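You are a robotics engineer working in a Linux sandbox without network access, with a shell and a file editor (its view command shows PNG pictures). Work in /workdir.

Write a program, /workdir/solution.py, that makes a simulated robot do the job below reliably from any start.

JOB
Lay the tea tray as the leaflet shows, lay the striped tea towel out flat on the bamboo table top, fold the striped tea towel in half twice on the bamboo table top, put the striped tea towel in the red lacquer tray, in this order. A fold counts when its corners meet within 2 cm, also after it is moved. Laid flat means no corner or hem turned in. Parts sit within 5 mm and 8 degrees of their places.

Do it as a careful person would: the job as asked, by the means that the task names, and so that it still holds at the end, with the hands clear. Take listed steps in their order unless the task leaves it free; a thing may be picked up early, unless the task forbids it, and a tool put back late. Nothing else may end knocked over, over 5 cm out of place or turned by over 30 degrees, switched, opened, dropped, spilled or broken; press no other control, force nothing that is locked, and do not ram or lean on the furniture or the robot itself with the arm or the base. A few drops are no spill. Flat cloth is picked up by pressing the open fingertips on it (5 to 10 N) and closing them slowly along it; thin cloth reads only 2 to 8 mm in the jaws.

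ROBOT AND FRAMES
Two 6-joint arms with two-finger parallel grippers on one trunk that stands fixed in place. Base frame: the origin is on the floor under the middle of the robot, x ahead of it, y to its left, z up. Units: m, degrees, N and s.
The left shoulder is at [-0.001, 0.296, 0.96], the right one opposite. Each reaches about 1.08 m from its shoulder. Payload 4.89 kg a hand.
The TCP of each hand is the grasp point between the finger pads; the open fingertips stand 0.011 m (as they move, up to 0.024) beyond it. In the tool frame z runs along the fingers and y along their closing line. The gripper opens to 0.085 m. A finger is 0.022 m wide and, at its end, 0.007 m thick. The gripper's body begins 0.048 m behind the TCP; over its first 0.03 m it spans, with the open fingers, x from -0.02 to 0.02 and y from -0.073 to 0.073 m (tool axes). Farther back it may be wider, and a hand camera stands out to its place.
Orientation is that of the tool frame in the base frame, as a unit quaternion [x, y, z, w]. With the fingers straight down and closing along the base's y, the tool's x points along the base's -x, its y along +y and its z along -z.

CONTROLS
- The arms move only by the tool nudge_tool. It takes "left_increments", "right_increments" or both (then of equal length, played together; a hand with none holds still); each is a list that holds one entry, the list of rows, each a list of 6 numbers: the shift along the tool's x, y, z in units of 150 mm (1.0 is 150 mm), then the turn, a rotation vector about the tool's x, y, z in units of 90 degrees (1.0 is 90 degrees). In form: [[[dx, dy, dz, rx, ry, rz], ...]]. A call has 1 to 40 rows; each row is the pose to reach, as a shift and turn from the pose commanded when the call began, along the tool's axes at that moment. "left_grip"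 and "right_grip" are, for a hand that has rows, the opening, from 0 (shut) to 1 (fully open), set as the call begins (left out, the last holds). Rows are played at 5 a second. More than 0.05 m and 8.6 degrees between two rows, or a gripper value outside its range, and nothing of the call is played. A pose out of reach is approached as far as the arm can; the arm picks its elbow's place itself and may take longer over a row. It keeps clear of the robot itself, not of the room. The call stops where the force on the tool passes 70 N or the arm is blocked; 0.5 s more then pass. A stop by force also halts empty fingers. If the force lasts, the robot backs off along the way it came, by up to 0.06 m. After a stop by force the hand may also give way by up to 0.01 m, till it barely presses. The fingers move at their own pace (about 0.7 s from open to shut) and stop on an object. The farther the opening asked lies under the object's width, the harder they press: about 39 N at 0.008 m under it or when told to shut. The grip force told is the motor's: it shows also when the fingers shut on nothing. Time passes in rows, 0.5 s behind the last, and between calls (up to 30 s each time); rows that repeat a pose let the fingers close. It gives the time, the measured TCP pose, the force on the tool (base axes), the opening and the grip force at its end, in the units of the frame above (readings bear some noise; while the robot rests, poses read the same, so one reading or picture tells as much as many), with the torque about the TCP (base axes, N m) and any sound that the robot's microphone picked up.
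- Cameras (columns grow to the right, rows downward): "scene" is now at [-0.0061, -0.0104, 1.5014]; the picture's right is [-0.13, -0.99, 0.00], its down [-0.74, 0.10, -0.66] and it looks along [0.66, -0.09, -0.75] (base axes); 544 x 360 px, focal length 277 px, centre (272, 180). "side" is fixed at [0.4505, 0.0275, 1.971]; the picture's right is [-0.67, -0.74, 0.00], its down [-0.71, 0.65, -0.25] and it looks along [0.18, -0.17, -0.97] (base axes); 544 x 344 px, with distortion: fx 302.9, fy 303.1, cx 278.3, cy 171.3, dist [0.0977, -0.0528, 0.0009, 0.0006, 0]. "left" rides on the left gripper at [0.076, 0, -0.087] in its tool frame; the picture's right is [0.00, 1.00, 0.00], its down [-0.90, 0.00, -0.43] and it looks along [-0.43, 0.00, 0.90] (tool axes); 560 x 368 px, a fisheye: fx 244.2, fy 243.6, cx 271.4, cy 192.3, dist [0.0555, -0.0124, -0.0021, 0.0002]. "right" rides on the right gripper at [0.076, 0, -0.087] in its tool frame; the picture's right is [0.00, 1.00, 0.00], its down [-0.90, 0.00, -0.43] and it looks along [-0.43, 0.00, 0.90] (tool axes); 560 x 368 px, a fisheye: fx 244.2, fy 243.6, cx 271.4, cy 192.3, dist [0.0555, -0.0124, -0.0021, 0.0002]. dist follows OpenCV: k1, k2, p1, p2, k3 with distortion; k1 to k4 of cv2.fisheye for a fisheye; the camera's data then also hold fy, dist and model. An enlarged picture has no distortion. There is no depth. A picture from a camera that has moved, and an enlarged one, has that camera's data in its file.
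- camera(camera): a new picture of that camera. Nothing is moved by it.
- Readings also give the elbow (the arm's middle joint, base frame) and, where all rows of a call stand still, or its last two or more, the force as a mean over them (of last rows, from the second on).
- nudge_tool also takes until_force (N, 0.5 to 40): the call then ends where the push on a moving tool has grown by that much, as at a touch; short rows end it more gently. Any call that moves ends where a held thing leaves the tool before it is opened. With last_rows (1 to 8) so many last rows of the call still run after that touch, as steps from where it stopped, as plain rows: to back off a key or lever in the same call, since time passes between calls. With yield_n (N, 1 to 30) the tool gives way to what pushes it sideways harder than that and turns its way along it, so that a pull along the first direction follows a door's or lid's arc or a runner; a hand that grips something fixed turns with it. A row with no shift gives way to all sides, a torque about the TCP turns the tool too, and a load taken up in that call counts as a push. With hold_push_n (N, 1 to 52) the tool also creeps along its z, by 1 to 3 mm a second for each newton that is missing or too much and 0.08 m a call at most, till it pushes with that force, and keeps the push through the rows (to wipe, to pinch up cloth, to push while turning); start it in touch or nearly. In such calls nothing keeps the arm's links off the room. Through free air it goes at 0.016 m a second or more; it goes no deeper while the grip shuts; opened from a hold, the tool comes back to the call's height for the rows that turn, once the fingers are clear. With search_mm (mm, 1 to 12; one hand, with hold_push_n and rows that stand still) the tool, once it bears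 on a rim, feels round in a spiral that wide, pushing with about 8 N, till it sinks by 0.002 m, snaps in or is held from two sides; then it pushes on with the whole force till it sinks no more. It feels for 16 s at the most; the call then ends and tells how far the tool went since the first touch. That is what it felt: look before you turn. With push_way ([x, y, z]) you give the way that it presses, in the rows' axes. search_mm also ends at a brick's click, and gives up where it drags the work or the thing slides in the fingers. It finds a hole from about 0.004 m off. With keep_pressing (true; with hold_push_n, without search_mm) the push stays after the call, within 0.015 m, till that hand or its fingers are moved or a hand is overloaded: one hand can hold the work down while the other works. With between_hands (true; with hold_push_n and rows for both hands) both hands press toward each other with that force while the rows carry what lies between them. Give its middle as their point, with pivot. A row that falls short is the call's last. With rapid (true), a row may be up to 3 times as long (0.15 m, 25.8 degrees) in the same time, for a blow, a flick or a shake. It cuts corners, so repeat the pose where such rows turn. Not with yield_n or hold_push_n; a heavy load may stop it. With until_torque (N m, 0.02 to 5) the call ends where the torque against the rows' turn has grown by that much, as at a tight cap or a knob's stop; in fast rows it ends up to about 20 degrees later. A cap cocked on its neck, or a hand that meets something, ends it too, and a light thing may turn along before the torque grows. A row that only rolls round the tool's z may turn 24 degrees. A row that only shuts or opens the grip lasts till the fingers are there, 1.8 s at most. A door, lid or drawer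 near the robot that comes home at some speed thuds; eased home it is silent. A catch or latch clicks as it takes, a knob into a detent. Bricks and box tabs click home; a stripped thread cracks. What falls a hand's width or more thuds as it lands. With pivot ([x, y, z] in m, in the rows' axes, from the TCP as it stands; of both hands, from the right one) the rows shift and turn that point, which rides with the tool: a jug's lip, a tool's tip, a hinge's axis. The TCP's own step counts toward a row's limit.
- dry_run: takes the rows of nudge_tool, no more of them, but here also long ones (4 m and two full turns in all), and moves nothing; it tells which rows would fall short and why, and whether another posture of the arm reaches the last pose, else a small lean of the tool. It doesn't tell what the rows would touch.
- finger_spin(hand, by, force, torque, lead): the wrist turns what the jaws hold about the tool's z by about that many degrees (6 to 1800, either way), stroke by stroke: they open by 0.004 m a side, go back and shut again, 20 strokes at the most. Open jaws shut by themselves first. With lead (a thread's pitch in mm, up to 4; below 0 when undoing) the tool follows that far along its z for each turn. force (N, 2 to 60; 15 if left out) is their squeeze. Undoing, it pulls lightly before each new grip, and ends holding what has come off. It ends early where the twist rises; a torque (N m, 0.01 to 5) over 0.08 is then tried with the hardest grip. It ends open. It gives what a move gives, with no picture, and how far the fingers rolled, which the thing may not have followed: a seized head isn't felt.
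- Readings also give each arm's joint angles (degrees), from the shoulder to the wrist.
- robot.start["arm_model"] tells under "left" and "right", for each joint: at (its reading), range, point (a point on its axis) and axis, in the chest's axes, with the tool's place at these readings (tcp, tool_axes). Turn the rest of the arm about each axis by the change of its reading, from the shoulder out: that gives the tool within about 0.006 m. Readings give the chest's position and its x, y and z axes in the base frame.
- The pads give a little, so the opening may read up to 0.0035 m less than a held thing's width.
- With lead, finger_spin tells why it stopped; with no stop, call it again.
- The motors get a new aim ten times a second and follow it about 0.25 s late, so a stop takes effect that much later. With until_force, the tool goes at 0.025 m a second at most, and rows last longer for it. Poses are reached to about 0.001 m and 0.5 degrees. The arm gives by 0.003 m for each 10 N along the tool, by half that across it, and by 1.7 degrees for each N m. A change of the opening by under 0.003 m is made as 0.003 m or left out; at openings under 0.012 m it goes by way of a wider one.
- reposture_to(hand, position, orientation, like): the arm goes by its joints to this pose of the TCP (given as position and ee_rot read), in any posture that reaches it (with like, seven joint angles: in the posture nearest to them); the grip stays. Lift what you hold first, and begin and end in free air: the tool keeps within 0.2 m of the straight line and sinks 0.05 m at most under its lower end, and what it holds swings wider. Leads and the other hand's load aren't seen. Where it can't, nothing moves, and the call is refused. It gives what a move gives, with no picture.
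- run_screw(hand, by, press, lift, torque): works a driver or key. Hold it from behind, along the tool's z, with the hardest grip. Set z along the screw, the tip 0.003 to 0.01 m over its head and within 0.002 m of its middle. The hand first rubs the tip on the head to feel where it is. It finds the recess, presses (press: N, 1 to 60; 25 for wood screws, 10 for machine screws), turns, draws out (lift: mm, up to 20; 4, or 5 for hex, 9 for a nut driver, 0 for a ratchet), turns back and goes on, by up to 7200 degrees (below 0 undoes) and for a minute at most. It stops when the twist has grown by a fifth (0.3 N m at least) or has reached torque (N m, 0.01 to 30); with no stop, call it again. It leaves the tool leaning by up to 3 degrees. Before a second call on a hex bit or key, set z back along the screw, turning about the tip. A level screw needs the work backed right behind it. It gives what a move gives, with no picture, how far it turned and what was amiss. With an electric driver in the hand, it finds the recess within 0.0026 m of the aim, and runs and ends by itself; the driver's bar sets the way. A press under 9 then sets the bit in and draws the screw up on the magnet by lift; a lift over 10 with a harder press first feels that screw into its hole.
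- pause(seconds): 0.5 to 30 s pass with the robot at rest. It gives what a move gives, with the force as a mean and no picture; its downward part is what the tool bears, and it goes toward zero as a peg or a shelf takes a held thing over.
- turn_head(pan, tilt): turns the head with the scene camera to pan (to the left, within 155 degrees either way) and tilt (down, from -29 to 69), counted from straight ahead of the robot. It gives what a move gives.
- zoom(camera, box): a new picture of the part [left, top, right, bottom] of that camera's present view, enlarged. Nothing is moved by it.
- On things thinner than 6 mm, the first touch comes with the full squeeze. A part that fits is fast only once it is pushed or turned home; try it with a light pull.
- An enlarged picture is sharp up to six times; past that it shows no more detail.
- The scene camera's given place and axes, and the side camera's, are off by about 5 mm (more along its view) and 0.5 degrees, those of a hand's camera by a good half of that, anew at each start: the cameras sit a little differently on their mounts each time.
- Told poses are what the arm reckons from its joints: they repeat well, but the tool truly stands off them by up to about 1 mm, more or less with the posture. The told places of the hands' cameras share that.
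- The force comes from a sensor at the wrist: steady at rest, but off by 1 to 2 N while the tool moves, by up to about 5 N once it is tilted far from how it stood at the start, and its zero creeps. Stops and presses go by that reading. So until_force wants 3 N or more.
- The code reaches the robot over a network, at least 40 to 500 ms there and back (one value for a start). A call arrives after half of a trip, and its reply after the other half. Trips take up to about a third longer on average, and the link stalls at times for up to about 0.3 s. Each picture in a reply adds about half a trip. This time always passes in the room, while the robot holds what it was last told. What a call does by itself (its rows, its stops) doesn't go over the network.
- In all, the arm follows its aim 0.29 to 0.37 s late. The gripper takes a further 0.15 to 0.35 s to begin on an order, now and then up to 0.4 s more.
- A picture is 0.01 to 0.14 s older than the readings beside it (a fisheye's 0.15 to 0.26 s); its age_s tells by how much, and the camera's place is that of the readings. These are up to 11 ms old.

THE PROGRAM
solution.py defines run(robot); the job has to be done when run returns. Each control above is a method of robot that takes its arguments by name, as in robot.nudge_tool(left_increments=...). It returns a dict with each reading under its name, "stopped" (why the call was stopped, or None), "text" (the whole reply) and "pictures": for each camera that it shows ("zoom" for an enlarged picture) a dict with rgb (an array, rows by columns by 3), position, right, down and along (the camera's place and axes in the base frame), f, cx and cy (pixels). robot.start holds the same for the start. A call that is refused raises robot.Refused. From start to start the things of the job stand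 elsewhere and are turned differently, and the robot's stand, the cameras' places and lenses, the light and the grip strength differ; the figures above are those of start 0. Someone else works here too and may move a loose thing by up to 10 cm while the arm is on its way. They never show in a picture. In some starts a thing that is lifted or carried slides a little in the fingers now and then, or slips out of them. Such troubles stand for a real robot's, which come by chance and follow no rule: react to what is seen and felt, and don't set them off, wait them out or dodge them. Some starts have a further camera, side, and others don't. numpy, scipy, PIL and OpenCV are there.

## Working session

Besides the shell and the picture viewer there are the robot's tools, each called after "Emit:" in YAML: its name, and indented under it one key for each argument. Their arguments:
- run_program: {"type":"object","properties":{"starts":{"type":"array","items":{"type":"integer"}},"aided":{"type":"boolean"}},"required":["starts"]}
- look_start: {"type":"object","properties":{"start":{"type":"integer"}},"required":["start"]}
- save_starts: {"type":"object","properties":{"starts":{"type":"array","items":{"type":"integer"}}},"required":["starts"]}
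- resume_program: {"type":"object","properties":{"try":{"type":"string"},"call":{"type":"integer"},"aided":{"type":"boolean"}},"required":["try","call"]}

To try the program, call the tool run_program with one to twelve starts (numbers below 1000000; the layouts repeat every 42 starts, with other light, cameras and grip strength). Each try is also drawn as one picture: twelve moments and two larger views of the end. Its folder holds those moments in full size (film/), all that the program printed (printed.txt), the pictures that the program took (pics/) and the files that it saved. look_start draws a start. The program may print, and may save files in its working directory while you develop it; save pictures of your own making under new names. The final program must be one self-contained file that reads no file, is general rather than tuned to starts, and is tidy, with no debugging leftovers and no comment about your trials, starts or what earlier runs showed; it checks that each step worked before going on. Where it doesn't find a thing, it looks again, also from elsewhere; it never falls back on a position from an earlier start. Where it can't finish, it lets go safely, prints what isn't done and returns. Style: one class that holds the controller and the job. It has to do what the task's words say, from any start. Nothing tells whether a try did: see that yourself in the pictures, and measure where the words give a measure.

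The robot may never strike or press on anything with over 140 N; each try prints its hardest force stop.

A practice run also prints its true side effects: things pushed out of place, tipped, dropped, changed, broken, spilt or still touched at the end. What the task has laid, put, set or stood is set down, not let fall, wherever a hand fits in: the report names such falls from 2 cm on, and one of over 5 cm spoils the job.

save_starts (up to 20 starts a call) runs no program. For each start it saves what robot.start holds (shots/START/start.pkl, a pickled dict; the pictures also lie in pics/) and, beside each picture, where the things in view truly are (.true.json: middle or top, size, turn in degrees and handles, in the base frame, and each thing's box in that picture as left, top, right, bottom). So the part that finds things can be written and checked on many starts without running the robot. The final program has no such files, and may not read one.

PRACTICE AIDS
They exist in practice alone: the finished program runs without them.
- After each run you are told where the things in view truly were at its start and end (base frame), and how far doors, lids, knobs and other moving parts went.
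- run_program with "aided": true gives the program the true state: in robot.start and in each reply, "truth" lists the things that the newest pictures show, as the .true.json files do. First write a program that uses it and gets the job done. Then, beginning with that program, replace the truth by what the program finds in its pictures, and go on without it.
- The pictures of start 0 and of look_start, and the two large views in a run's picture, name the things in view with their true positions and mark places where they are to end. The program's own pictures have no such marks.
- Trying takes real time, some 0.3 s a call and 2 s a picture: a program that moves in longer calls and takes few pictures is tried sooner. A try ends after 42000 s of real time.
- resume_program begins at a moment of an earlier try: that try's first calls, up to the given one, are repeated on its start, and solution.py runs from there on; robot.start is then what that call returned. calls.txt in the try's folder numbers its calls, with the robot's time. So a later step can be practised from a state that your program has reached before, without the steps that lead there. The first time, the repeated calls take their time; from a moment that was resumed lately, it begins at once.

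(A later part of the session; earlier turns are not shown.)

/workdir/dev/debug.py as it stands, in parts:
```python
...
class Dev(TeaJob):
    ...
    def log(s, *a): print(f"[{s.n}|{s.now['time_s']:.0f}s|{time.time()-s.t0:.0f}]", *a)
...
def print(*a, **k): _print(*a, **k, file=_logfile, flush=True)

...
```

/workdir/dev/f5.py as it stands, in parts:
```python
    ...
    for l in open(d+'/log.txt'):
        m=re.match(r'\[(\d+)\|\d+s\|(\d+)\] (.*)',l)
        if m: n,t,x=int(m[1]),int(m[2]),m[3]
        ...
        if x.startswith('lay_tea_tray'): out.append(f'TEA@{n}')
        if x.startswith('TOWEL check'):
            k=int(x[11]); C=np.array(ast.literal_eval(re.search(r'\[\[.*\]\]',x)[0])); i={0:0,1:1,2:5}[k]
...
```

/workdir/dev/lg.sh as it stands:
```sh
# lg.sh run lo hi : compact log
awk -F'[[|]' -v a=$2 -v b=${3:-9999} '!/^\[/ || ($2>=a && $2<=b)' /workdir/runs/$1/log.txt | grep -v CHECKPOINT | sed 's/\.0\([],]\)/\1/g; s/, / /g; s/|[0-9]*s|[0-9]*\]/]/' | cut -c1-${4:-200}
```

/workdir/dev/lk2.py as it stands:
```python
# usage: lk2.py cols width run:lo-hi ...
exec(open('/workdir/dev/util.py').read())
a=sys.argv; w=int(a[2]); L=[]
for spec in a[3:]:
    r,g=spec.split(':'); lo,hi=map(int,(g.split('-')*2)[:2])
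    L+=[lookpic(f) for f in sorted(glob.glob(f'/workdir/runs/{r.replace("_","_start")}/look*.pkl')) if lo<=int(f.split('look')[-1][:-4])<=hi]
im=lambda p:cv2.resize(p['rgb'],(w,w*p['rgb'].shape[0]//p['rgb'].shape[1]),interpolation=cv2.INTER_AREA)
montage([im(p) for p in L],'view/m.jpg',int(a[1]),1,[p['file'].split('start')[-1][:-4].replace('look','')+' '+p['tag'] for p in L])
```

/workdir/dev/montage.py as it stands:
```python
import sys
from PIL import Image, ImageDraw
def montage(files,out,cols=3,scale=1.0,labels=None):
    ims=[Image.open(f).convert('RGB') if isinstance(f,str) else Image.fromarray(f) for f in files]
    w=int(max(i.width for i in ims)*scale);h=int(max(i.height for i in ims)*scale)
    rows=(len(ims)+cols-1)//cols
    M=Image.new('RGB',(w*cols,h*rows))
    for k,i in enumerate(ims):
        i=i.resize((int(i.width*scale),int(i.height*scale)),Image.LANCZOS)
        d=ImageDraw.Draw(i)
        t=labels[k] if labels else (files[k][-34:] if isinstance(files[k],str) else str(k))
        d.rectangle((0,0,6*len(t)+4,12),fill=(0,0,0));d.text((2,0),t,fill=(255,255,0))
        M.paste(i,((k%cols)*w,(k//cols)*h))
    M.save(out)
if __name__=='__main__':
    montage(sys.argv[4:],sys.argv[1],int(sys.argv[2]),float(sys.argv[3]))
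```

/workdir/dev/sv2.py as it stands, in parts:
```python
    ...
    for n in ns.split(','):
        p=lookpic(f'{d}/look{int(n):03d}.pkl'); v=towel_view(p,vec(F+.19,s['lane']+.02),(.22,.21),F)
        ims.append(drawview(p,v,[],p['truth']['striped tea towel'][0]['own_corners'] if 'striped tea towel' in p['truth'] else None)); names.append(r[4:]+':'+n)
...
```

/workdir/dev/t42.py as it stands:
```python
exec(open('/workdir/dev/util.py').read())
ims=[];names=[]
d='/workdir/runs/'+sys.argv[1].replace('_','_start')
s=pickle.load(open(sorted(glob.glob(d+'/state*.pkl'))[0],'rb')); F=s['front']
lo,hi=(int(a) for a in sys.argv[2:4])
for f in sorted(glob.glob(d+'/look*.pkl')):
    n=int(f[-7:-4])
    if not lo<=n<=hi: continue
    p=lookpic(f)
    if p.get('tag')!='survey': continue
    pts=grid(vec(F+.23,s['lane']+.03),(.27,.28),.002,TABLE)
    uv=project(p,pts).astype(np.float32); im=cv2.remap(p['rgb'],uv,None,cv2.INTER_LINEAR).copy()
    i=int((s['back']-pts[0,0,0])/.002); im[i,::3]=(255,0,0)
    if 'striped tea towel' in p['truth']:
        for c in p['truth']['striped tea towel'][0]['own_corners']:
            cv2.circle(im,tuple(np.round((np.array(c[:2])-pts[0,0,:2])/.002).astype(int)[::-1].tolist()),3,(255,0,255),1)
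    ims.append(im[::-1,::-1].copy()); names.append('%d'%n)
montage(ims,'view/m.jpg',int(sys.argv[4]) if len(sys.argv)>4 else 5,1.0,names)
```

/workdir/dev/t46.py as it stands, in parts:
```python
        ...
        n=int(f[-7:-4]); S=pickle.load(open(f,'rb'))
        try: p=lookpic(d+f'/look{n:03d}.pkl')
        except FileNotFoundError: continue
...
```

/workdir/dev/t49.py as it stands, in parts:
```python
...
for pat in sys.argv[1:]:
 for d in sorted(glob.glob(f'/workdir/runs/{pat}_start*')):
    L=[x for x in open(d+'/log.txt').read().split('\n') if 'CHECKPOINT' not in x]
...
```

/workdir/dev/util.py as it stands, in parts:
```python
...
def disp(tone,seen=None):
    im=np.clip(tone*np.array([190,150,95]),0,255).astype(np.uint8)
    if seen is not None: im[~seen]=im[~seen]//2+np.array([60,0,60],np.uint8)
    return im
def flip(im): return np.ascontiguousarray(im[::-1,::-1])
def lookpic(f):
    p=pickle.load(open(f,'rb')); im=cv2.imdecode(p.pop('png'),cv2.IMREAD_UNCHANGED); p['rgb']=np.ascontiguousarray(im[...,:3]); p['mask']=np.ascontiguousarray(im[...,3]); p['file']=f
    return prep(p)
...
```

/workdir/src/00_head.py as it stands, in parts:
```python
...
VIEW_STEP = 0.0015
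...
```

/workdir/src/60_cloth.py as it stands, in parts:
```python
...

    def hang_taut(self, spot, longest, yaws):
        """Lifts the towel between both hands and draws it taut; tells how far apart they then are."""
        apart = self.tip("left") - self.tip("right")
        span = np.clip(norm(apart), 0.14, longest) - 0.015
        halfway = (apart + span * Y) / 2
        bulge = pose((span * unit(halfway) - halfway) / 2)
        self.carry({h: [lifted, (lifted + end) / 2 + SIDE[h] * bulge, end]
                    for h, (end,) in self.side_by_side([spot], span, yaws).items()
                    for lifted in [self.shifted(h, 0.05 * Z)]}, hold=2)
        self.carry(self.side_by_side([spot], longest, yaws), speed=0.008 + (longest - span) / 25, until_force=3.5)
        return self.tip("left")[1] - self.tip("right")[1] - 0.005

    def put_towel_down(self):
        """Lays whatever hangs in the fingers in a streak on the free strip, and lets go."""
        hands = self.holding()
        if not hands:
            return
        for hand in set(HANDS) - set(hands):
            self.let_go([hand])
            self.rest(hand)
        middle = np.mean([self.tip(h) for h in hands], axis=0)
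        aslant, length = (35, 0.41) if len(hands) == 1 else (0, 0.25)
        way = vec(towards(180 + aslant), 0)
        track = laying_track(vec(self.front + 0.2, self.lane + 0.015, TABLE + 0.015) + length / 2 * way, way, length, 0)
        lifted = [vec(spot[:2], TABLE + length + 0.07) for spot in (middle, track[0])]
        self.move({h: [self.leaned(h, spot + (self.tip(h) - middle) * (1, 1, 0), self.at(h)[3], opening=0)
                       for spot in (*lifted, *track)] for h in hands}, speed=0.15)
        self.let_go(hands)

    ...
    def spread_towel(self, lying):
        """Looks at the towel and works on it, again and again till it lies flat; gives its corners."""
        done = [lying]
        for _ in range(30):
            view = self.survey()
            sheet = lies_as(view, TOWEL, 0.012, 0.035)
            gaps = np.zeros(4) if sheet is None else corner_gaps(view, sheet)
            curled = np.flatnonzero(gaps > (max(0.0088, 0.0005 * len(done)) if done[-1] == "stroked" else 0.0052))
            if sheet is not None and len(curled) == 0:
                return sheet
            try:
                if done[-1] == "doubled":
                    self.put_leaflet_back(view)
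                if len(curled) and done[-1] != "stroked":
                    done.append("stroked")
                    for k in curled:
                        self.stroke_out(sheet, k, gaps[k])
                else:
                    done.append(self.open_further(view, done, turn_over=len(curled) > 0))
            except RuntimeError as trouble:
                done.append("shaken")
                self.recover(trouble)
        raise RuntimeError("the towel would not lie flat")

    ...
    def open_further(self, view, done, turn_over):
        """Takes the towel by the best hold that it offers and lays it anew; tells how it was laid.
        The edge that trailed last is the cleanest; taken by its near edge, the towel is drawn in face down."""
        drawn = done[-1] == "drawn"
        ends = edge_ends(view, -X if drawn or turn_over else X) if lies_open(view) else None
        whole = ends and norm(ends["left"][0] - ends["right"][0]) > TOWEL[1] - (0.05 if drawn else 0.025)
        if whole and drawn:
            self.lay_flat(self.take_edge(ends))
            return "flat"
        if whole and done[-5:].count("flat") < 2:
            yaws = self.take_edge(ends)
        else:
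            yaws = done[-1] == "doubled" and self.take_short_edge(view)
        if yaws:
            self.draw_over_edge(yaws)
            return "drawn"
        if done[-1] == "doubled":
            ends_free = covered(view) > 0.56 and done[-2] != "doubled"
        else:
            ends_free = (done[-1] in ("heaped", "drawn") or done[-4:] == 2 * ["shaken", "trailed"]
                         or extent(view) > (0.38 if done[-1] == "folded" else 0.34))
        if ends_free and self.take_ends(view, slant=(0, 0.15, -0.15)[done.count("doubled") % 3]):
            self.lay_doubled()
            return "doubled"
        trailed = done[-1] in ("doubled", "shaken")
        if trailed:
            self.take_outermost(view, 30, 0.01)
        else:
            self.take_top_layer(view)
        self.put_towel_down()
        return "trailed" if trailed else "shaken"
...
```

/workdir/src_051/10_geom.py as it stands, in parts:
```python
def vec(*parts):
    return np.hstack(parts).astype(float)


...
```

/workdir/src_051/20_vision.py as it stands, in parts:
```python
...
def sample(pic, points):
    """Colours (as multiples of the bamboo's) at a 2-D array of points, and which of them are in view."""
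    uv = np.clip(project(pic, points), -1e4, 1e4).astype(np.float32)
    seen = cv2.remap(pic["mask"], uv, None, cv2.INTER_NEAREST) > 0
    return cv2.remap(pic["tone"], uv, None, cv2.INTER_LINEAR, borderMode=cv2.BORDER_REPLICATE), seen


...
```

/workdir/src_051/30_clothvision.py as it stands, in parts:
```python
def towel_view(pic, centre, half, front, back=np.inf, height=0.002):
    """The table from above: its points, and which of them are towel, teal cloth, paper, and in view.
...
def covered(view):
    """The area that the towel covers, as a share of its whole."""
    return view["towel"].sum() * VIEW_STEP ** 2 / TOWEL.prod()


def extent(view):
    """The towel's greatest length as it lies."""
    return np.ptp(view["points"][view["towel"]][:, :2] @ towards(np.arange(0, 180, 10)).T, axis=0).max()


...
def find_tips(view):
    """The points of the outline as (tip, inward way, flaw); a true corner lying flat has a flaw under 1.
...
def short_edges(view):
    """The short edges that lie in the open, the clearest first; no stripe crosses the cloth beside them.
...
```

View /workdir/view/m.jpg

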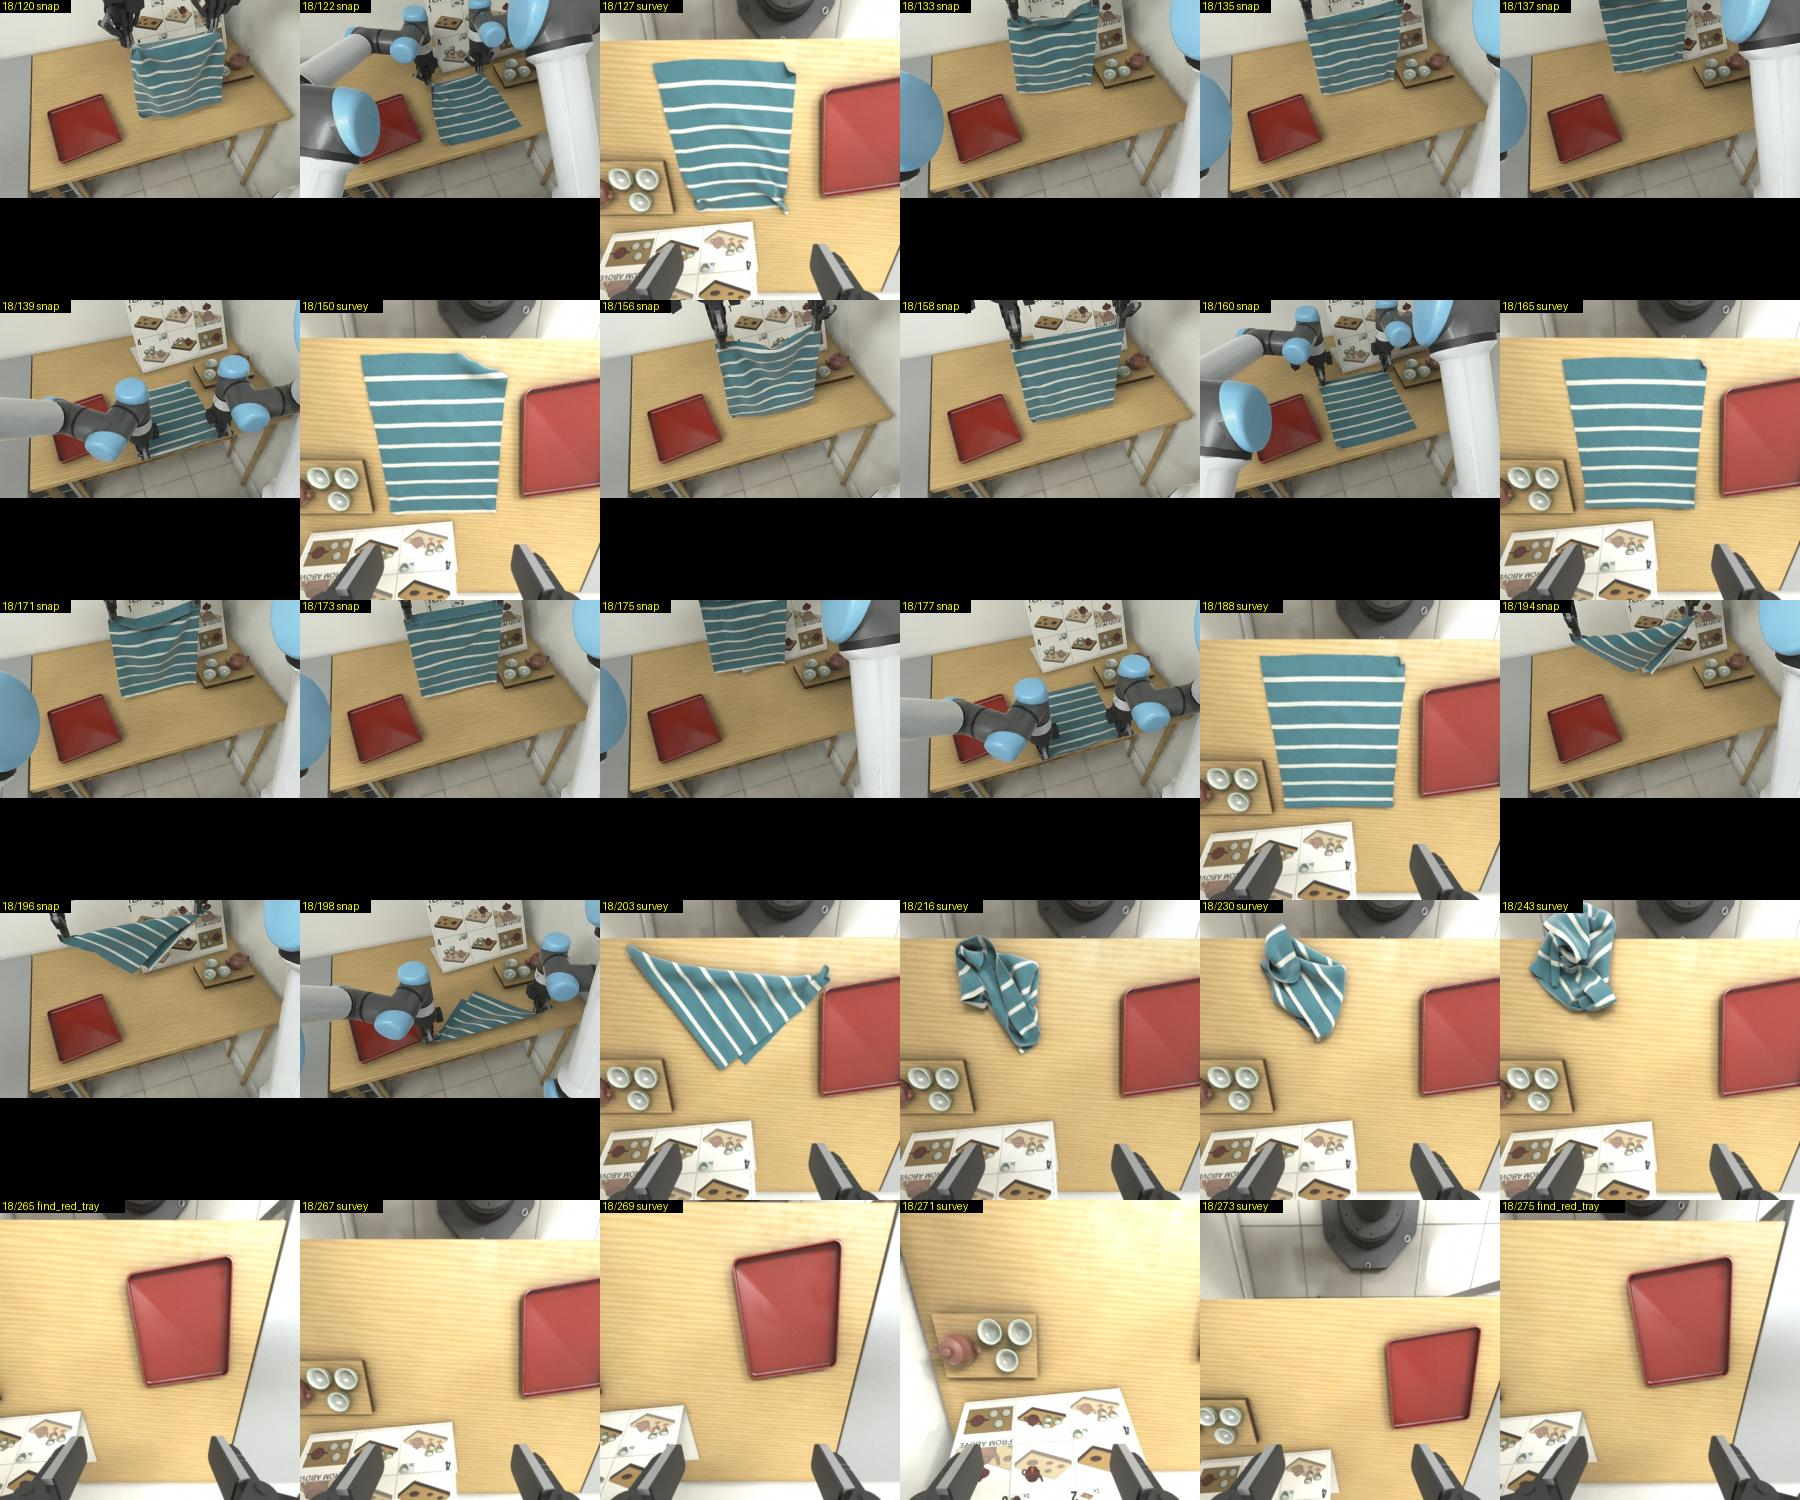

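```bash
cd /workdir && python3 dev/lk2.py 8 240 052_9:95-250
```

```text
(no output)
```

View /workdir/view/m.jpg

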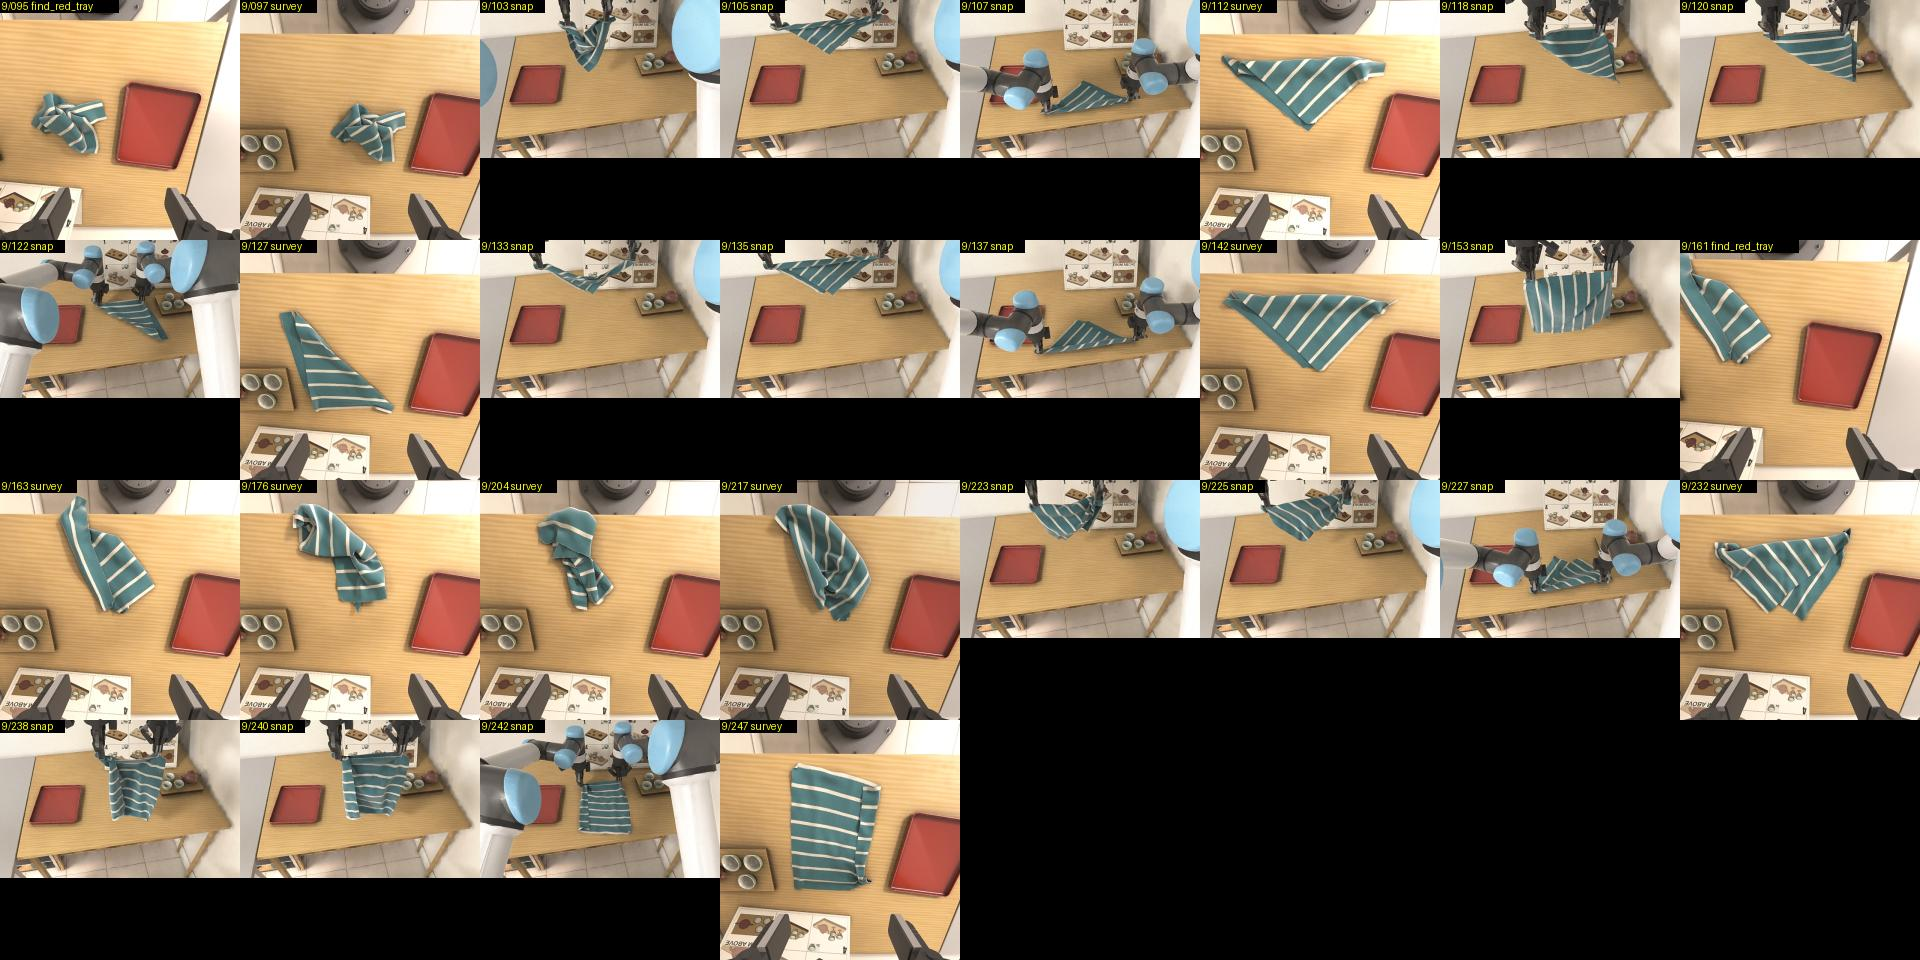

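```bash
cd /workdir && python3 dev/t42.py 052_16 100 280 7; grep -c . runs/052_start16/log.txt; sh dev/lg.sh 052_start16 100 280 150 | grep -E "take_|pinch|STOP"
```

```text
151
[111] pinch {'left': [0.68 0.0213 0.7665 -98.7917 -1.5284 -9.8825] 'right': [0.6931 -0.1367 0.7665 80.8382 1.5922 9.8724]}  [0.0067 0.0032]
[111] take_ends ['view'] -> True
[126] pinch {'left': [0.6601 -0.1784 0.7649 -48.5155 0 -0] 'right': [0.4942 -0.339 0.7665 -92.9601 -0.5164 -9.9867]}  [0.0029 0.002]
[126] take_short_edge ['view'] -> {'left': 0 'right': -44.4446}
[141] pinch {'left': [0.4678 0.0132 0.7665 -53.8513 5.8988 -8.0749] 'right': [0.7872 -0.2128 0.7665 149.1231 8.5827 -5.132]}  [0.0029 0.0093]
[141] take_ends ['view'] -> True
[152] take_short_edge ['view'] -> None
[156] pinch {'right': [0.66 -0.1709 0.7649 30 0 0]}  [0.0041]
[156] take_outermost ['view' 30 0.01] -> right
[169] pinch {'right': [0.636 -0.0644 0.7649 45 0 0]}  [0.0064]
[169] take_outermost ['view' 45 0.035] -> right
[183] pinch {'right': [0.7035 -0.0824 0.7649 30 0 0]}  [0.002]
[183] take_outermost ['view' 30 0.01] -> right
[196] pinch {'left': [0.704 -0.0478 0.7665 -138.2631 -7.4621 -6.6571] 'right': [0.4591 -0.2352 0.7665 70.4046 3.3538 9.4208]}  [0.0041 0.0041]
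[196] take_ends ['view'] -> True
[207] take_short_edge ['view'] -> None
[211] pinch {'right': [0.63 -0.0689 0.7649 30 0 0]}  [0.0029]
[211] take_outermost ['view' 30 0.01] -> right
[224] pinch {'right': [0.6165 -0.0689 0.7649 45 0 0]}  [0.0023]
[224] take_outermost ['view' 45 0.035] -> right
[238] pinch {'right': [0.6225 -0.1349 0.7649 30 0 0]}  [0.0023]
[238] take_outermost ['view' 30 0.01] -> right
[251] pinch {'right': [0.612 -0.0659 0.7649 45 0 0]}  [0.0072]
[251] take_outermost ['view' 45 0.035] -> right
[258] pinch {'right': [0.489 -0.1454 0.7649 -45 0 -0]}  [0.0061]
[258] take_outermost ['view' 135 0.035] -> right
[265] pinch {'right': [0.4695 -0.2519 0.7649 -45 0 -0]}  [0.0041]
[265] take_outermost ['view' -45 0.035] -> right
```

View /workdir/view/m.jpg

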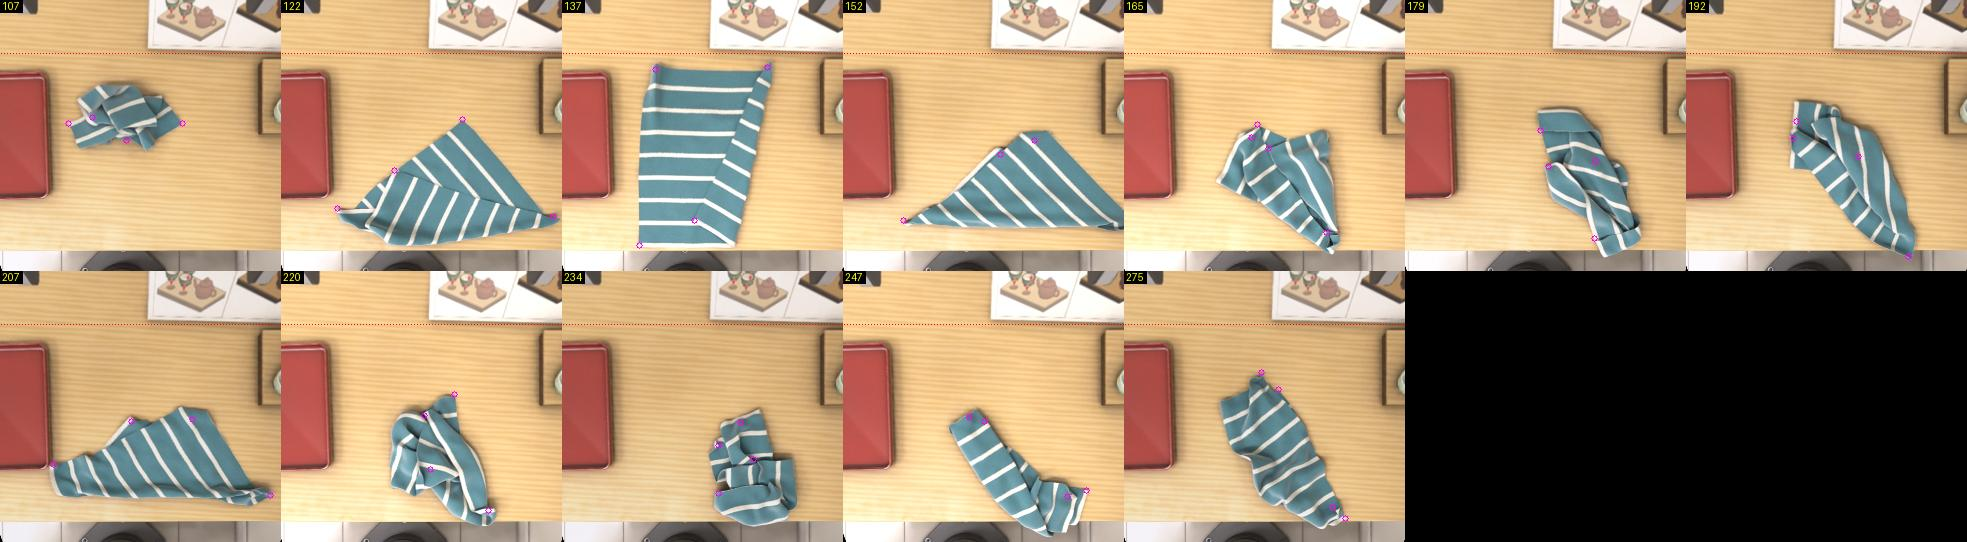

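```bash
cd /workdir && cat dev/t42.py | head -20; cat dev/util.py | head -40; cat > dev/f6.py <<'E'
# sequence of spreading steps with extent/cover/jaws
exec(open('/workdir/dev/util.py').read())
import re,ast
for pat in sys.argv[1:]:
  for d in sorted(glob.glob(f'/workdir/runs/{pat}_start*'),key=lambda d:int(d.split('start')[1])):
    st=sorted(glob.glob(d+'/state*.pkl'))
    if not st: continue
    S=pickle.load(open(st[0],'rb')); out=[]; jaw=''; cur=None
    for l in open(d+'/log.txt'):
        m=re.match(r'\[(\d+)\|\d+s\|(\d+)\] (.*)',l)
        if not m: 
            if l.startswith('Taking'): out.append('!')
            continue
        n,x=int(m[1]),m[3]
        if x.startswith('TOWEL check'): k=x[11]
        if x.startswith('SHEET') and k=='0':
            p=lookpic(d+f'/look{n:03d}.pkl'); v=towel_view(p,vec(S['front']+.2,S['lane']+.03),.31,S['front'],S['back'])
            out.append(f"({n} {extent(v)*100:.0f}cm {covered(v)*100:.0f}%{'FLAT' if 'True' in x[:12] else ''})")
        if x.startswith('pinch'): jaw='/'.join(str(round(1e4*j)) for j in ast.literal_eval(x[x.rindex('['):]))
        if x.startswith('hang_taut'): span=round(100*float(x.split('->')[1]))
        if x.startswith('take_outermost'): way='t' if x.split('->')[0].strip().endswith('0.01]') else 's'
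        if x.startswith('lay_doubled'): out.append(f'D{jaw}:{span}')
        if x.startswith('draw_over'): out.append(f'O{jaw}')
        if x.startswith('lay_flat'): out.append('F')
        if x.startswith('stroke_out'): out.append('st')
        if x.startswith('put_towel_down') and out[-1]!='!': out.append(f'{way}{jaw}')
    print(d.split('/')[-1].replace('start','')+':',*out)
E
python3 dev/f6.py 049 052 > view/f6.txt; cat view/f6.txt | sed 's/cm / /g' | cut -c1-1500
```

```text
exec(open('/workdir/dev/util.py').read())
ims=[];names=[]
d='/workdir/runs/'+sys.argv[1].replace('_','_start')
s=pickle.load(open(sorted(glob.glob(d+'/state*.pkl'))[0],'rb')); F=s['front']
lo,hi=(int(a) for a in sys.argv[2:4])
for f in sorted(glob.glob(d+'/look*.pkl')):
    n=int(f[-7:-4])
    if not lo<=n<=hi: continue
    p=lookpic(f)
    if p.get('tag')!='survey': continue
    pts=grid(vec(F+.23,s['lane']+.03),(.27,.28),.002,TABLE)
    uv=project(p,pts).astype(np.float32); im=cv2.remap(p['rgb'],uv,None,cv2.INTER_LINEAR).copy()
    i=int((s['back']-pts[0,0,0])/.002); im[i,::3]=(255,0,0)
    if 'striped tea towel' in p['truth']:
        for c in p['truth']['striped tea towel'][0]['own_corners']:
            cv2.circle(im,tuple(np.round((np.array(c[:2])-pts[0,0,:2])/.002).astype(int)[::-1].tolist()),3,(255,0,255),1)
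    ims.append(im[::-1,::-1].copy()); names.append('%d'%n)
montage(ims,'view/m.jpg',int(sys.argv[4]) if len(sys.argv)>4 else 5,1.0,names)
import glob, json, pickle, sys
sys.path.insert(0,'/workdir/dev')
from montage import montage
from PIL import Image
for f in sorted(glob.glob('/workdir/src/[0-3]*.py')): exec(compile(open(f).read(),f,'exec'))
np.set_printoptions(precision=4, suppress=True, linewidth=200)
def truth(i):
    T={}
    for f in glob.glob(f'/workdir/shots/{i}/pics/*.true.json'):
        for t in json.load(open(f))['things']: T[t['name'],tuple(t.get('centre',t.get('top')))]=t
    return list(T.values())
def prep(pic):
    pic['tone']=(pic['rgb'].astype(np.float32)+1)/wood_colour(pic['rgb'],pic['mask']); return pic
def startpic(i,h):
    st=pickle.load(open(f'/workdir/shots/{i}/start.pkl','rb')); pic=st['pictures'][h]
    pic['mask']=unhidden(pic,np.array(st[h+'_position'])+finger_blocks(st[h+'_gripper_width'])@Rotation.from_quat(st[h+'_ee_rot']).as_matrix().T) if h!='scene' else np.ones(pic['rgb'].shape[:2],np.uint8)
    return prep(pic)
def filepic(f):
    pic={k:(np.array(v) if isinstance(v,list) else v) for k,v in json.load(open(f.replace('.png','.json'))).items()}
    pic['rgb']=np.array(Image.open(f).convert('RGB')); pic['mask']=np.ones(pic['rgb'].shape[:2],np.uint8)
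    return prep(pic)
def disp(tone,seen=None):
    im=np.clip(tone*np.array([190,150,95]),0,255).astype(np.uint8)
    if seen is not None: im[~seen]=im[~seen]//2+np.array([60,0,60],np.uint8)
    return im
def flip(im): return np.ascontiguousarray(im[::-1,::-1])
def lookpic(f):
    p=pickle.load(open(f,'rb')); im=cv2.imdecode(p.pop('png'),cv2.IMREAD_UNCHANGED); p['rgb']=np.ascontiguousarray(im[...,:3]); p['mask']=np.ascontiguousarray(im[...,3]); p['file']=f
    return prep(p)
def looks(pat,tag=None):
    out=[]
    for f in sorted(glob.glob(f'/workdir/runs/{pat}/**/look*.pkl',recursive=True)):
        p=lookpic(f)
        if tag is None or p['tag']==tag: out.append(p)
    return out
def drawview(pic,view,marks=(),truthc=None):
    tone,seen=sample(pic,view['points']); im=np.ascontiguousarray(disp(tone,seen)); o=view['points'][0,0,:2]
    px=lambda p:tuple(np.round((np.asarray(p)[:2]-o)/VIEW_STEP).astype(int)[::-1].tolist())
    im[view['towel']&~grown(view['towel'],-1)]=(255,255,0)
    tips=find_tips(view)
049_0: (153 25 22%) D40/25:33 (168 42 39%) O36/29 (183 45 86%) F (206 46 100%FLAT) ! (302 19 16%) s25 (318 33 31%) t36 (331 30 32%) s36 (359 26 31%) t22 (372 27 31%) D29/36:24 (387 37 57%) O47/32 (402 36 45%) D22/32:29 (417 41 67%) O47/29 (432 45 95%) F (455 46 99%FLAT)
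049_2: (97 24 22%) D40/68:33 (112 42 36%) O27/36 (127 46 93%) F (155 46 100%FLAT) st (166 46 100%FLAT) (278 19 14%) s72 (294 26 24%) t24 (307 38 42%) D40/32:34 (322 41 43%) t40 (335 23 25%) s27 (349 29 25%) t24 (362 38 33%) D36/27:36 (377 46 49%) O27/44 (392 46 93%) F (415 46 99%FLAT) st st (434 46 99%FLAT) O24/27 (449 44 91%) F (472 46 100%FLAT) st (483 47 100%FLAT)
049_3: (97 24 25%) D24/27:42 (112 45 51%) O27/24 (127 46 93%) F (150 47 99%FLAT) st (161 47 99%FLAT) (262 20 18%) s16 (278 37 42%) D16/40:37 (293 42 41%) O24/24 (308 45 86%) F (331 45 98%) O36/24 (346 45 93%) F (369 46 101%FLAT) st (380 46 101%FLAT)
049_4: (93 24 21%) D32/63:34 (108 43 38%) t46 (121 26 25%) s38 (149 20 19%) t38 (162 37 32%) D28/77:37 (177 45 41%) O28/24 (192 46 96%) F (215 46 99%FLAT) (317 19 15%) s28 (333 34 42%) D24/35:38 (348 41 46%) O32/95 (363 45 98%FLAT) st (374 45 98%FLAT)
049_6: (116 24 24%) D65/47:34 (131 42 37%) O25/36 (146 41 76%) F (169 46 100%FLAT) ! (228 34 49%) s25 (242 40 40%) D72/32:37 (257 44 45%) O61/40 (272 46 89%) F (295 46 100%FLAT) st st (314 46 100%FLAT) ! (373 33 47%) s21 (387 41 33%) ! (404 26 28%) t44 (417 34 43%) s65 (431 30 32%) t44 (444 28 28%) D65/72:22 (459 31 31%) t32 (472 32 33%) s72 (500 24 29%) t47 (513 28 25%) s25 (527 33 30%) t101 (540 32 29%) D47/65:27 (555 35 37%) t51 (568 30 30%) s44 (589 31 30%) t36 (602 32 34%) s61 (616 32 31%) t61 (629 30 26%) D40/55:21 (644 27 29%) t51 (657 29 28%) s36 (671 28 28%) t87 (684 32 25%) s29 (712 25 25%) t25 (725 37 39%) D36/25:28 (740 39 73%) D55/40:37 (755 42 41%) t29 (768 36 40%) ! (785 38 54%) D25/40:36 (800 38 44%) O25/40 (815 41 72%)
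049_8: (97 24 22%) D48/27:37 (112 46 51%) O27/72 (127 46 94%) F (150 46 100%FLAT) (272 18 14%) s27 (288 32 34%) t36 (301 37 34%) D27/27:37 (316 47 48%) O24/32 (331 46 95%) F (354 46 100%FLAT)
049_10: (98 24 27%) D48/33:32 (113 41 37%) O11/24 (128 46 94%) F (151 46 98%) O24/40 (166 44 93%) F (189 46 100%) ! (205 39 32%) D77/29:39 (220 41 48%) t24 (233 42 38%) D33/33:38 (248 43 46%) O24/24 (263 45 86%) F (286 46 99%FLAT) st (297 46 101%FLAT) (399 19 16%) s20 (415 27 27%) t29 (428 27 24%) s40 (442 33 31%) t20 (455 27 31%) D33/48:19 (470 35 58%) O40/35 (485 40 74%) D33/55:36 (500 43 45%) O92/24 (515 43 62%) D33/29:40 (530 46 49%) O33/29 (545 45 86%) F (568 46 99%FLAT) st (579 46 99%FLAT)
049_13: (97 24 21%) D64/40:32 (112 40 34%) O44/48 (127 41 79%) F (150 47 100%FLAT) ! (206 23 26%) s24 (227 34 41%) t24 (240 38 34%) D33/35:36 (255 45 43%) O24/29 (270 44 86%) D24/29:42 (285 38 50%) O24/77 (300 42 68%) D35/24:42 (315 42 50%) O29/29 (330 44 79%) D29/33:41 (345 34 44%) O24/68 (360 42 77%) F (383 44 87%) D24/24:42 (398 36 49%) O24/24 (413 43 86%) F (436 46 100%FLAT) st (447 46 101%FLAT) ! (564 26 21%) s64 (594 29 26%) t40 (607 28 31%) s59 (635 35 28%) D48/73:30 (650 37 38%) t20 (663 29 37%) s29 (677 31 31%) t117 (690 40 36%) D24/35:39 (705 46 43%) O33/35 (720 40 74%) D29/35:39 (735 45 47%) O77/44 (750 45 85%) F (773 47 99%FLAT) st (784 47 99%FLAT)
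049_15: (98 25 25%) D80/44:34 (113 42 33%) O24/28 (128 45 88%) F (151 47 100%FLAT) (263 20 14%) s52 (279 28 34%) t32 (292 37 32%) D24/84:39 (307 46 27%) t20 (322 43 31%) D40/32:36 (337 44 36%) O24/48 (352 45 71%) F (375 46 98%FLAT) st (386 46 98%FLAT)
049_19: (97 23 20%) D29/29:40 (112 47 51%) ! (129 42 32%) D53/19:39 (144 41 51%) O31/29 (159 44 70%) D67/60:35 (174 38 55%) O65/29 (189 43 82%) F (212 44 89%) D24/31:41 (227 45 50%) O36/29 (242 44 84%) F (265 46 98%) D24/29:42 (280 42 48%) O24/41 (295 43 63%) D31/29:41 (310 44 40%) O43/29 (325 45 86%) F (348 46 98%) O55/41 (363 44 91%) F (386 46 100%FLAT) ! (492 19 18%) s43 (508 29 33%) t79 (521 31 30%) s65 (542 34 40%) t29 (555 38 36%) D72/31:37 (570 45 49%) O24/41 (585 44 84%) F (608 46 99%FLAT) st (619 46 99%FLAT) ! (685 23 26%) s65 (699 31 30%) t19 (712 36 40%) D91/43:38 (727 44 51%) O24/43 (742 45 95%) F (765 46 99%FLAT) ! (821 23 26%) s60 (854 23 24%) t60 (867 27 27%)
049_23: (97 23 24%) D32/24:42 (112 47 50%) O24/24 (127 46 94%) F (150 46 100%FLAT) ! (209 35 51%) s32 (223 39 35%) D24/16:40 (238 45 52%) O44/40 (253 45 86%) F (276 46 100%FLAT) st (287 46 100%FLAT) ! (346 34 50%) s20 (360 38 37%) D28/64:36 (375 44 47%) O24/24 (390 46 91%) F (413 46 100%FLAT) st (424 46 100%FLAT) ! (483 35 51%) s36 (497 40 39%) D32/28:37 (512 45 42%) O44/24 (527 44 85%) F (550 46 99%FLAT) st st (569 46 99%FLAT) ! (628 35 50%) s28 (642 37 30%) D36/32:33 (657 41 52%) O28/52 (672 44 86%) F (695 46 99%FLAT) st st (714 46 99%FLAT) ! (773 34 50%) s20 (787 37 30%) D44/20:36 (802 40 37%) t24 (815 35 38%) D20/56:36 (830 36 39%) O24/24 (845 43 89%) F (868 46 98%FLAT) !
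049_28: (97 25 27%) D64/48:32 (112 42 41%) O36/36 (127 45 96%) F (150 46 100%FLAT) st (161 46 100%FLAT) (267 19 16%) s20 (283 31 36%) t24 (296 38 44%) D20/52:37 (311 42 55%) O48/36 (326 45 92%) F (349 46 100%FLAT) st (360 46 97%) O27/24 (375 45 99%FLAT) st (386 46 99%FLAT)
052_6: (115 24 24%) D76/61:30 (130 39 38%) O68/25 (145 46 95%) F (168 46 101%FLAT) st (179 46 100%FLAT) ! (238 32 45%) s21 (252 39 38%) D21/29:33 (267 42 45%) O29/32 (282 45 89%) F (305 46 100%FLAT) ! (364 33 46%)
052_7: (97 26 27%) D32/28:26 (112 43 88%) O24/64 (127 43 84%) F (150 46 99%FLAT) st (161 44 92%) D28/28:42 (176 46 50%) O32/28 (191 46 91%) F (214 46 99%FLAT)
052_8: (113 24 22%) D32/27:38 (128 43 49%) O36/44 (143 45 90%) F (166 46 100%FLAT) st (177 46 100%FLAT)
052_9: (97 24 23%) D60/65:37 (112 43 40%) O65/36 (127 45 48%) D40/89:43 (142 46 47%) ! (163 30 33%) t43 (176 31 30%) s36 (204 25 25%) t48 (217 32 38%) D24/24:30 (232 37 49%) O24/36 (247 41 78%)
052_11: (97 24 24%) D60/36:34 (112 40 34%) O24/100 (127 44 96%) F (150 46 100%FLAT) st (161 46 100%FLAT) ! (260 19 16%) s36 (290 26 26%)
052_12: (109 26 24%) D29/68:39 (124 45 49%) O53/33 (139 45 93%) F (162 46 100%FLAT)
052_13: (122 24 21%) D64/48:35 (137 42 50%) O40/33 (152 46 88%) F (175 46 100%FLAT)
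052_16: (107 22 19%) D67/32:37 (122 45 55%) O29/20 (137 45 76%) D29/93:43 (152 46 47%) t41 (165 30 34%) s64 (179 33 32%) t20 (192 38 38%) D41/41:38 (207 45 48%) t29 (220 28 31%) s23 (234 23 26%) t23 (247 32 26%) s41 (275 34 36%)
052_18: (97 23 20%) D48/24:34 (112 43 38%) O24/32 (127 46 89%) F (150 46 98%) O29/48 (165 45 94%) F (188 45 95%) D24/40:40 (203 42 47%) t24 (216 24 23%) s24 (230 21 21%) t76 (243 20 18%) ! ! ! ! ! ! !
052_23: (97 23 23%) D48/40:38 (112 46 51%) O40/28 (127 46 95%) F (150 47 100%FLAT) st (161 47 100%FLAT) ! (180 35 52%) s20 (194 29 31%) t60 (207 24 25%) s64 (235 24 23%)
052_27: (93 26 25%) D23/36:38 (108 46 52%) O20/23 (123 45 89%) F (146 46 100%FLAT) ! (245 18 14%) s23 (261 33 35%) t32 (274 37 26%) D52/64:33 (289 42 23%)
052_31: (159 23 24%) D32/56:36 (174 42 45%) O24/32 (189 42 81%) F (212 46 99%FLAT) st (223 46 99%FLAT)
```

```bash
cd /workdir && cat > dev/t49.py <<'E'
exec(open('/workdir/dev/util.py').read())
ims=[];names=[]
for spec in sys.argv[2:]:
    r,ns=spec.split(':'); d='/workdir/runs/'+r.replace('_','_start'); S=pickle.load(open(sorted(glob.glob(d+'/state*.pkl'))[0],'rb'))
    for n in ns.split(','):
        p=lookpic(d+f'/look{int(n):03d}.pkl'); v=towel_view(p,vec(S['front']+.2,S['lane']+.03),.31,S['front'],S['back'])
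        tone,seen=sample(p,v['points']); im=np.ascontiguousarray(disp(tone,seen)); o=v['points'][0,0,:2]
        px=lambda q:tuple(np.round((np.asarray(q)[:2]-o)/VIEW_STEP).astype(int)[::-1].tolist())
        for c in p['truth']['striped tea towel'][0]['own_corners']: cv2.circle(im,px(c),3,(255,0,255),-1)
        for t,i,f in find_tips(v): cv2.line(im,px(t),px(t+.03*i),(255,255,0),1)
        E=short_edges(v)
        for h,t,a,i,e in E[:1]: cv2.line(im,px(t),px(e[0]),(255,0,0),2)
        print(r,n,[(np.round(1000*(t-(S['front'],S['lane']))).tolist(),round(f,1)) for t,i,f in find_tips(v)],len(E))
        ims.append(flip(im)[90:370]); names.append(r+':'+n)
montage(ims,'/workdir/view/m.jpg',int(sys.argv[1]),1,names)
E
python3 dev/t49.py 4 049_2:322 049_4:108 049_10:220 049_13:650 049_15:307 049_23:802 049_6:755 052_16:152,207 052_18:203 052_27:289 052_9:112,142 049_13:255,285,315,345 049_19:144,174,280 049_10:500 049_13:705 052_9:232 052_16:122
```

```text
049_2 322 [([3.0, -191.0], np.float64(2.4)), ([194.0, -129.0], np.float64(2.5)), ([49.0, 196.0], np.float64(2.9))] 0
049_4 108 [([58.0, -210.0], np.float64(2.0)), ([84.0, -187.0], np.float64(3.3)), ([211.0, -28.0], np.float64(2.7)), ([205.0, 36.0], np.float64(3.2)), ([41.0, 229.0], np.float64(2.3))] 0
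049_10 220 [([44.0, -239.0], np.float64(3.4)), ([164.0, -136.0], np.float64(4.4)), ([240.0, 25.0], np.float64(2.3)), ([56.0, 168.0], np.float64(1.5))] 0
049_13 650 [([31.0, -179.0], np.float64(1.8)), ([87.0, -206.0], np.float64(0.9)), ([137.0, -130.0], np.float64(3.2)), ([212.0, 54.0], np.float64(1.7)), ([38.0, 164.0], np.float64(2.0))] 0
049_15 307 [([50.0, -275.0], np.float64(2.2)), ([88.0, -238.0], np.float64(2.6)), ([193.0, -33.0], np.float64(0.2)), ([78.0, 181.0], np.float64(13.2))] 0
049_23 802 [([60.0, -214.0], np.float64(1.7)), ([229.0, 78.0], np.float64(1.1)), ([48.0, 200.0], np.float64(2.1)), ([24.0, -186.0], np.float64(1.4))] 0
049_6 755 [([59.0, -241.0], np.float64(3.1)), ([191.0, -58.0], np.float64(2.5)), ([205.0, 45.0], np.float64(0.9)), ([96.0, 180.0], np.float64(2.4))] 0
052_16 152 [([47.0, -281.0], np.float64(1.8)), ([239.0, -97.0], np.float64(1.9)), ([51.0, 190.0], np.float64(2.9))] 0
052_16 207 [([53.0, -231.0], np.float64(3.3)), ([219.0, -103.0], np.float64(2.1)), ([204.0, 56.0], np.float64(1.9)), ([107.0, 216.0], np.float64(0.4)), ([51.0, 201.0], np.float64(0.9))] 0
052_18 203 [([12.0, -212.0], np.float64(3.2)), ([258.0, -42.0], np.float64(0.1)), ([230.0, 37.0], np.float64(2.9)), ([48.0, 196.0], np.float64(6.0))] 0
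052_27 289 [([66.0, -221.0], np.float64(14.5)), ([128.0, 101.0], np.float64(2.6)), ([99.0, 176.0], np.float64(1.8)), ([53.0, 190.0], np.float64(0.7)), ([26.0, 21.0], np.float64(3.0))] 0
052_9 112 [([48.0, -228.0], np.float64(3.5)), ([238.0, -10.0], np.float64(0.5)), ([69.0, 204.0], np.float64(7.3))] 1
052_9 142 [([56.0, -232.0], np.float64(2.0)), ([222.0, -32.0], np.float64(3.2)), ([240.0, 38.0], np.float64(1.7)), ([61.0, 221.0], np.float64(2.0))] 2
049_13 255 [([86.0, -226.0], np.float64(2.6)), ([219.0, -42.0], np.float64(0.8)), ([87.0, 215.0], np.float64(0.4)), ([53.0, 187.0], np.float64(2.4))] 2
049_13 285 [([4.0, -176.0], np.float64(1.4)), ([227.0, -74.0], np.float64(0.9)), ([267.0, 20.0], np.float64(0.3)), ([74.0, 196.0], np.float64(2.9))] 2
049_13 315 [([55.0, -231.0], np.float64(9.9)), ([242.0, -66.0], np.float64(0.3)), ([242.0, 41.0], np.float64(0.4)), ([55.0, 193.0], np.float64(1.4))] 3
049_13 345 [([-19.0, -87.0], np.float64(1.9)), ([76.0, -130.0], np.float64(2.8)), ([246.0, -41.0], np.float64(0.5)), ([50.0, 213.0], np.float64(1.8))] 1
049_19 144 [([-2.0, -191.0], np.float64(2.5)), ([235.0, -49.0], np.float64(0.9)), ([242.0, 53.0], np.float64(0.4)), ([79.0, 207.0], np.float64(3.6))] 2
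049_19 174 [([46.0, -194.0], np.float64(2.8)), ([152.0, -133.0], np.float64(3.2)), ([274.0, 93.0], np.float64(0.3)), ([51.0, 181.0], np.float64(0.8))] 2
049_19 280 [([221.0, -129.0], np.float64(1.7)), ([232.0, -16.0], np.float64(0.2)), ([63.0, 142.0], np.float64(3.0))] 2
049_10 500 [([41.0, -225.0], np.float64(3.0)), ([199.0, -97.0], np.float64(1.6)), ([238.0, 49.0], np.float64(0.7)), ([47.0, 187.0], np.float64(0.7))] 1
049_13 705 [([50.0, -253.0], np.float64(3.2)), ([228.0, -49.0], np.float64(0.9)), ([62.0, 214.0], np.float64(1.1))] 2
052_9 232 [([62.0, -198.0], np.float64(2.7)), ([249.0, -74.0], np.float64(0.4)), ([268.0, 40.0], np.float64(0.3)), ([34.0, 163.0], np.float64(3.0))] 2
052_16 122 [([53.0, -244.0], np.float64(2.2)), ([262.0, -54.0], np.float64(0.3)), ([78.0, 199.0], np.float64(3.2))] 1
```

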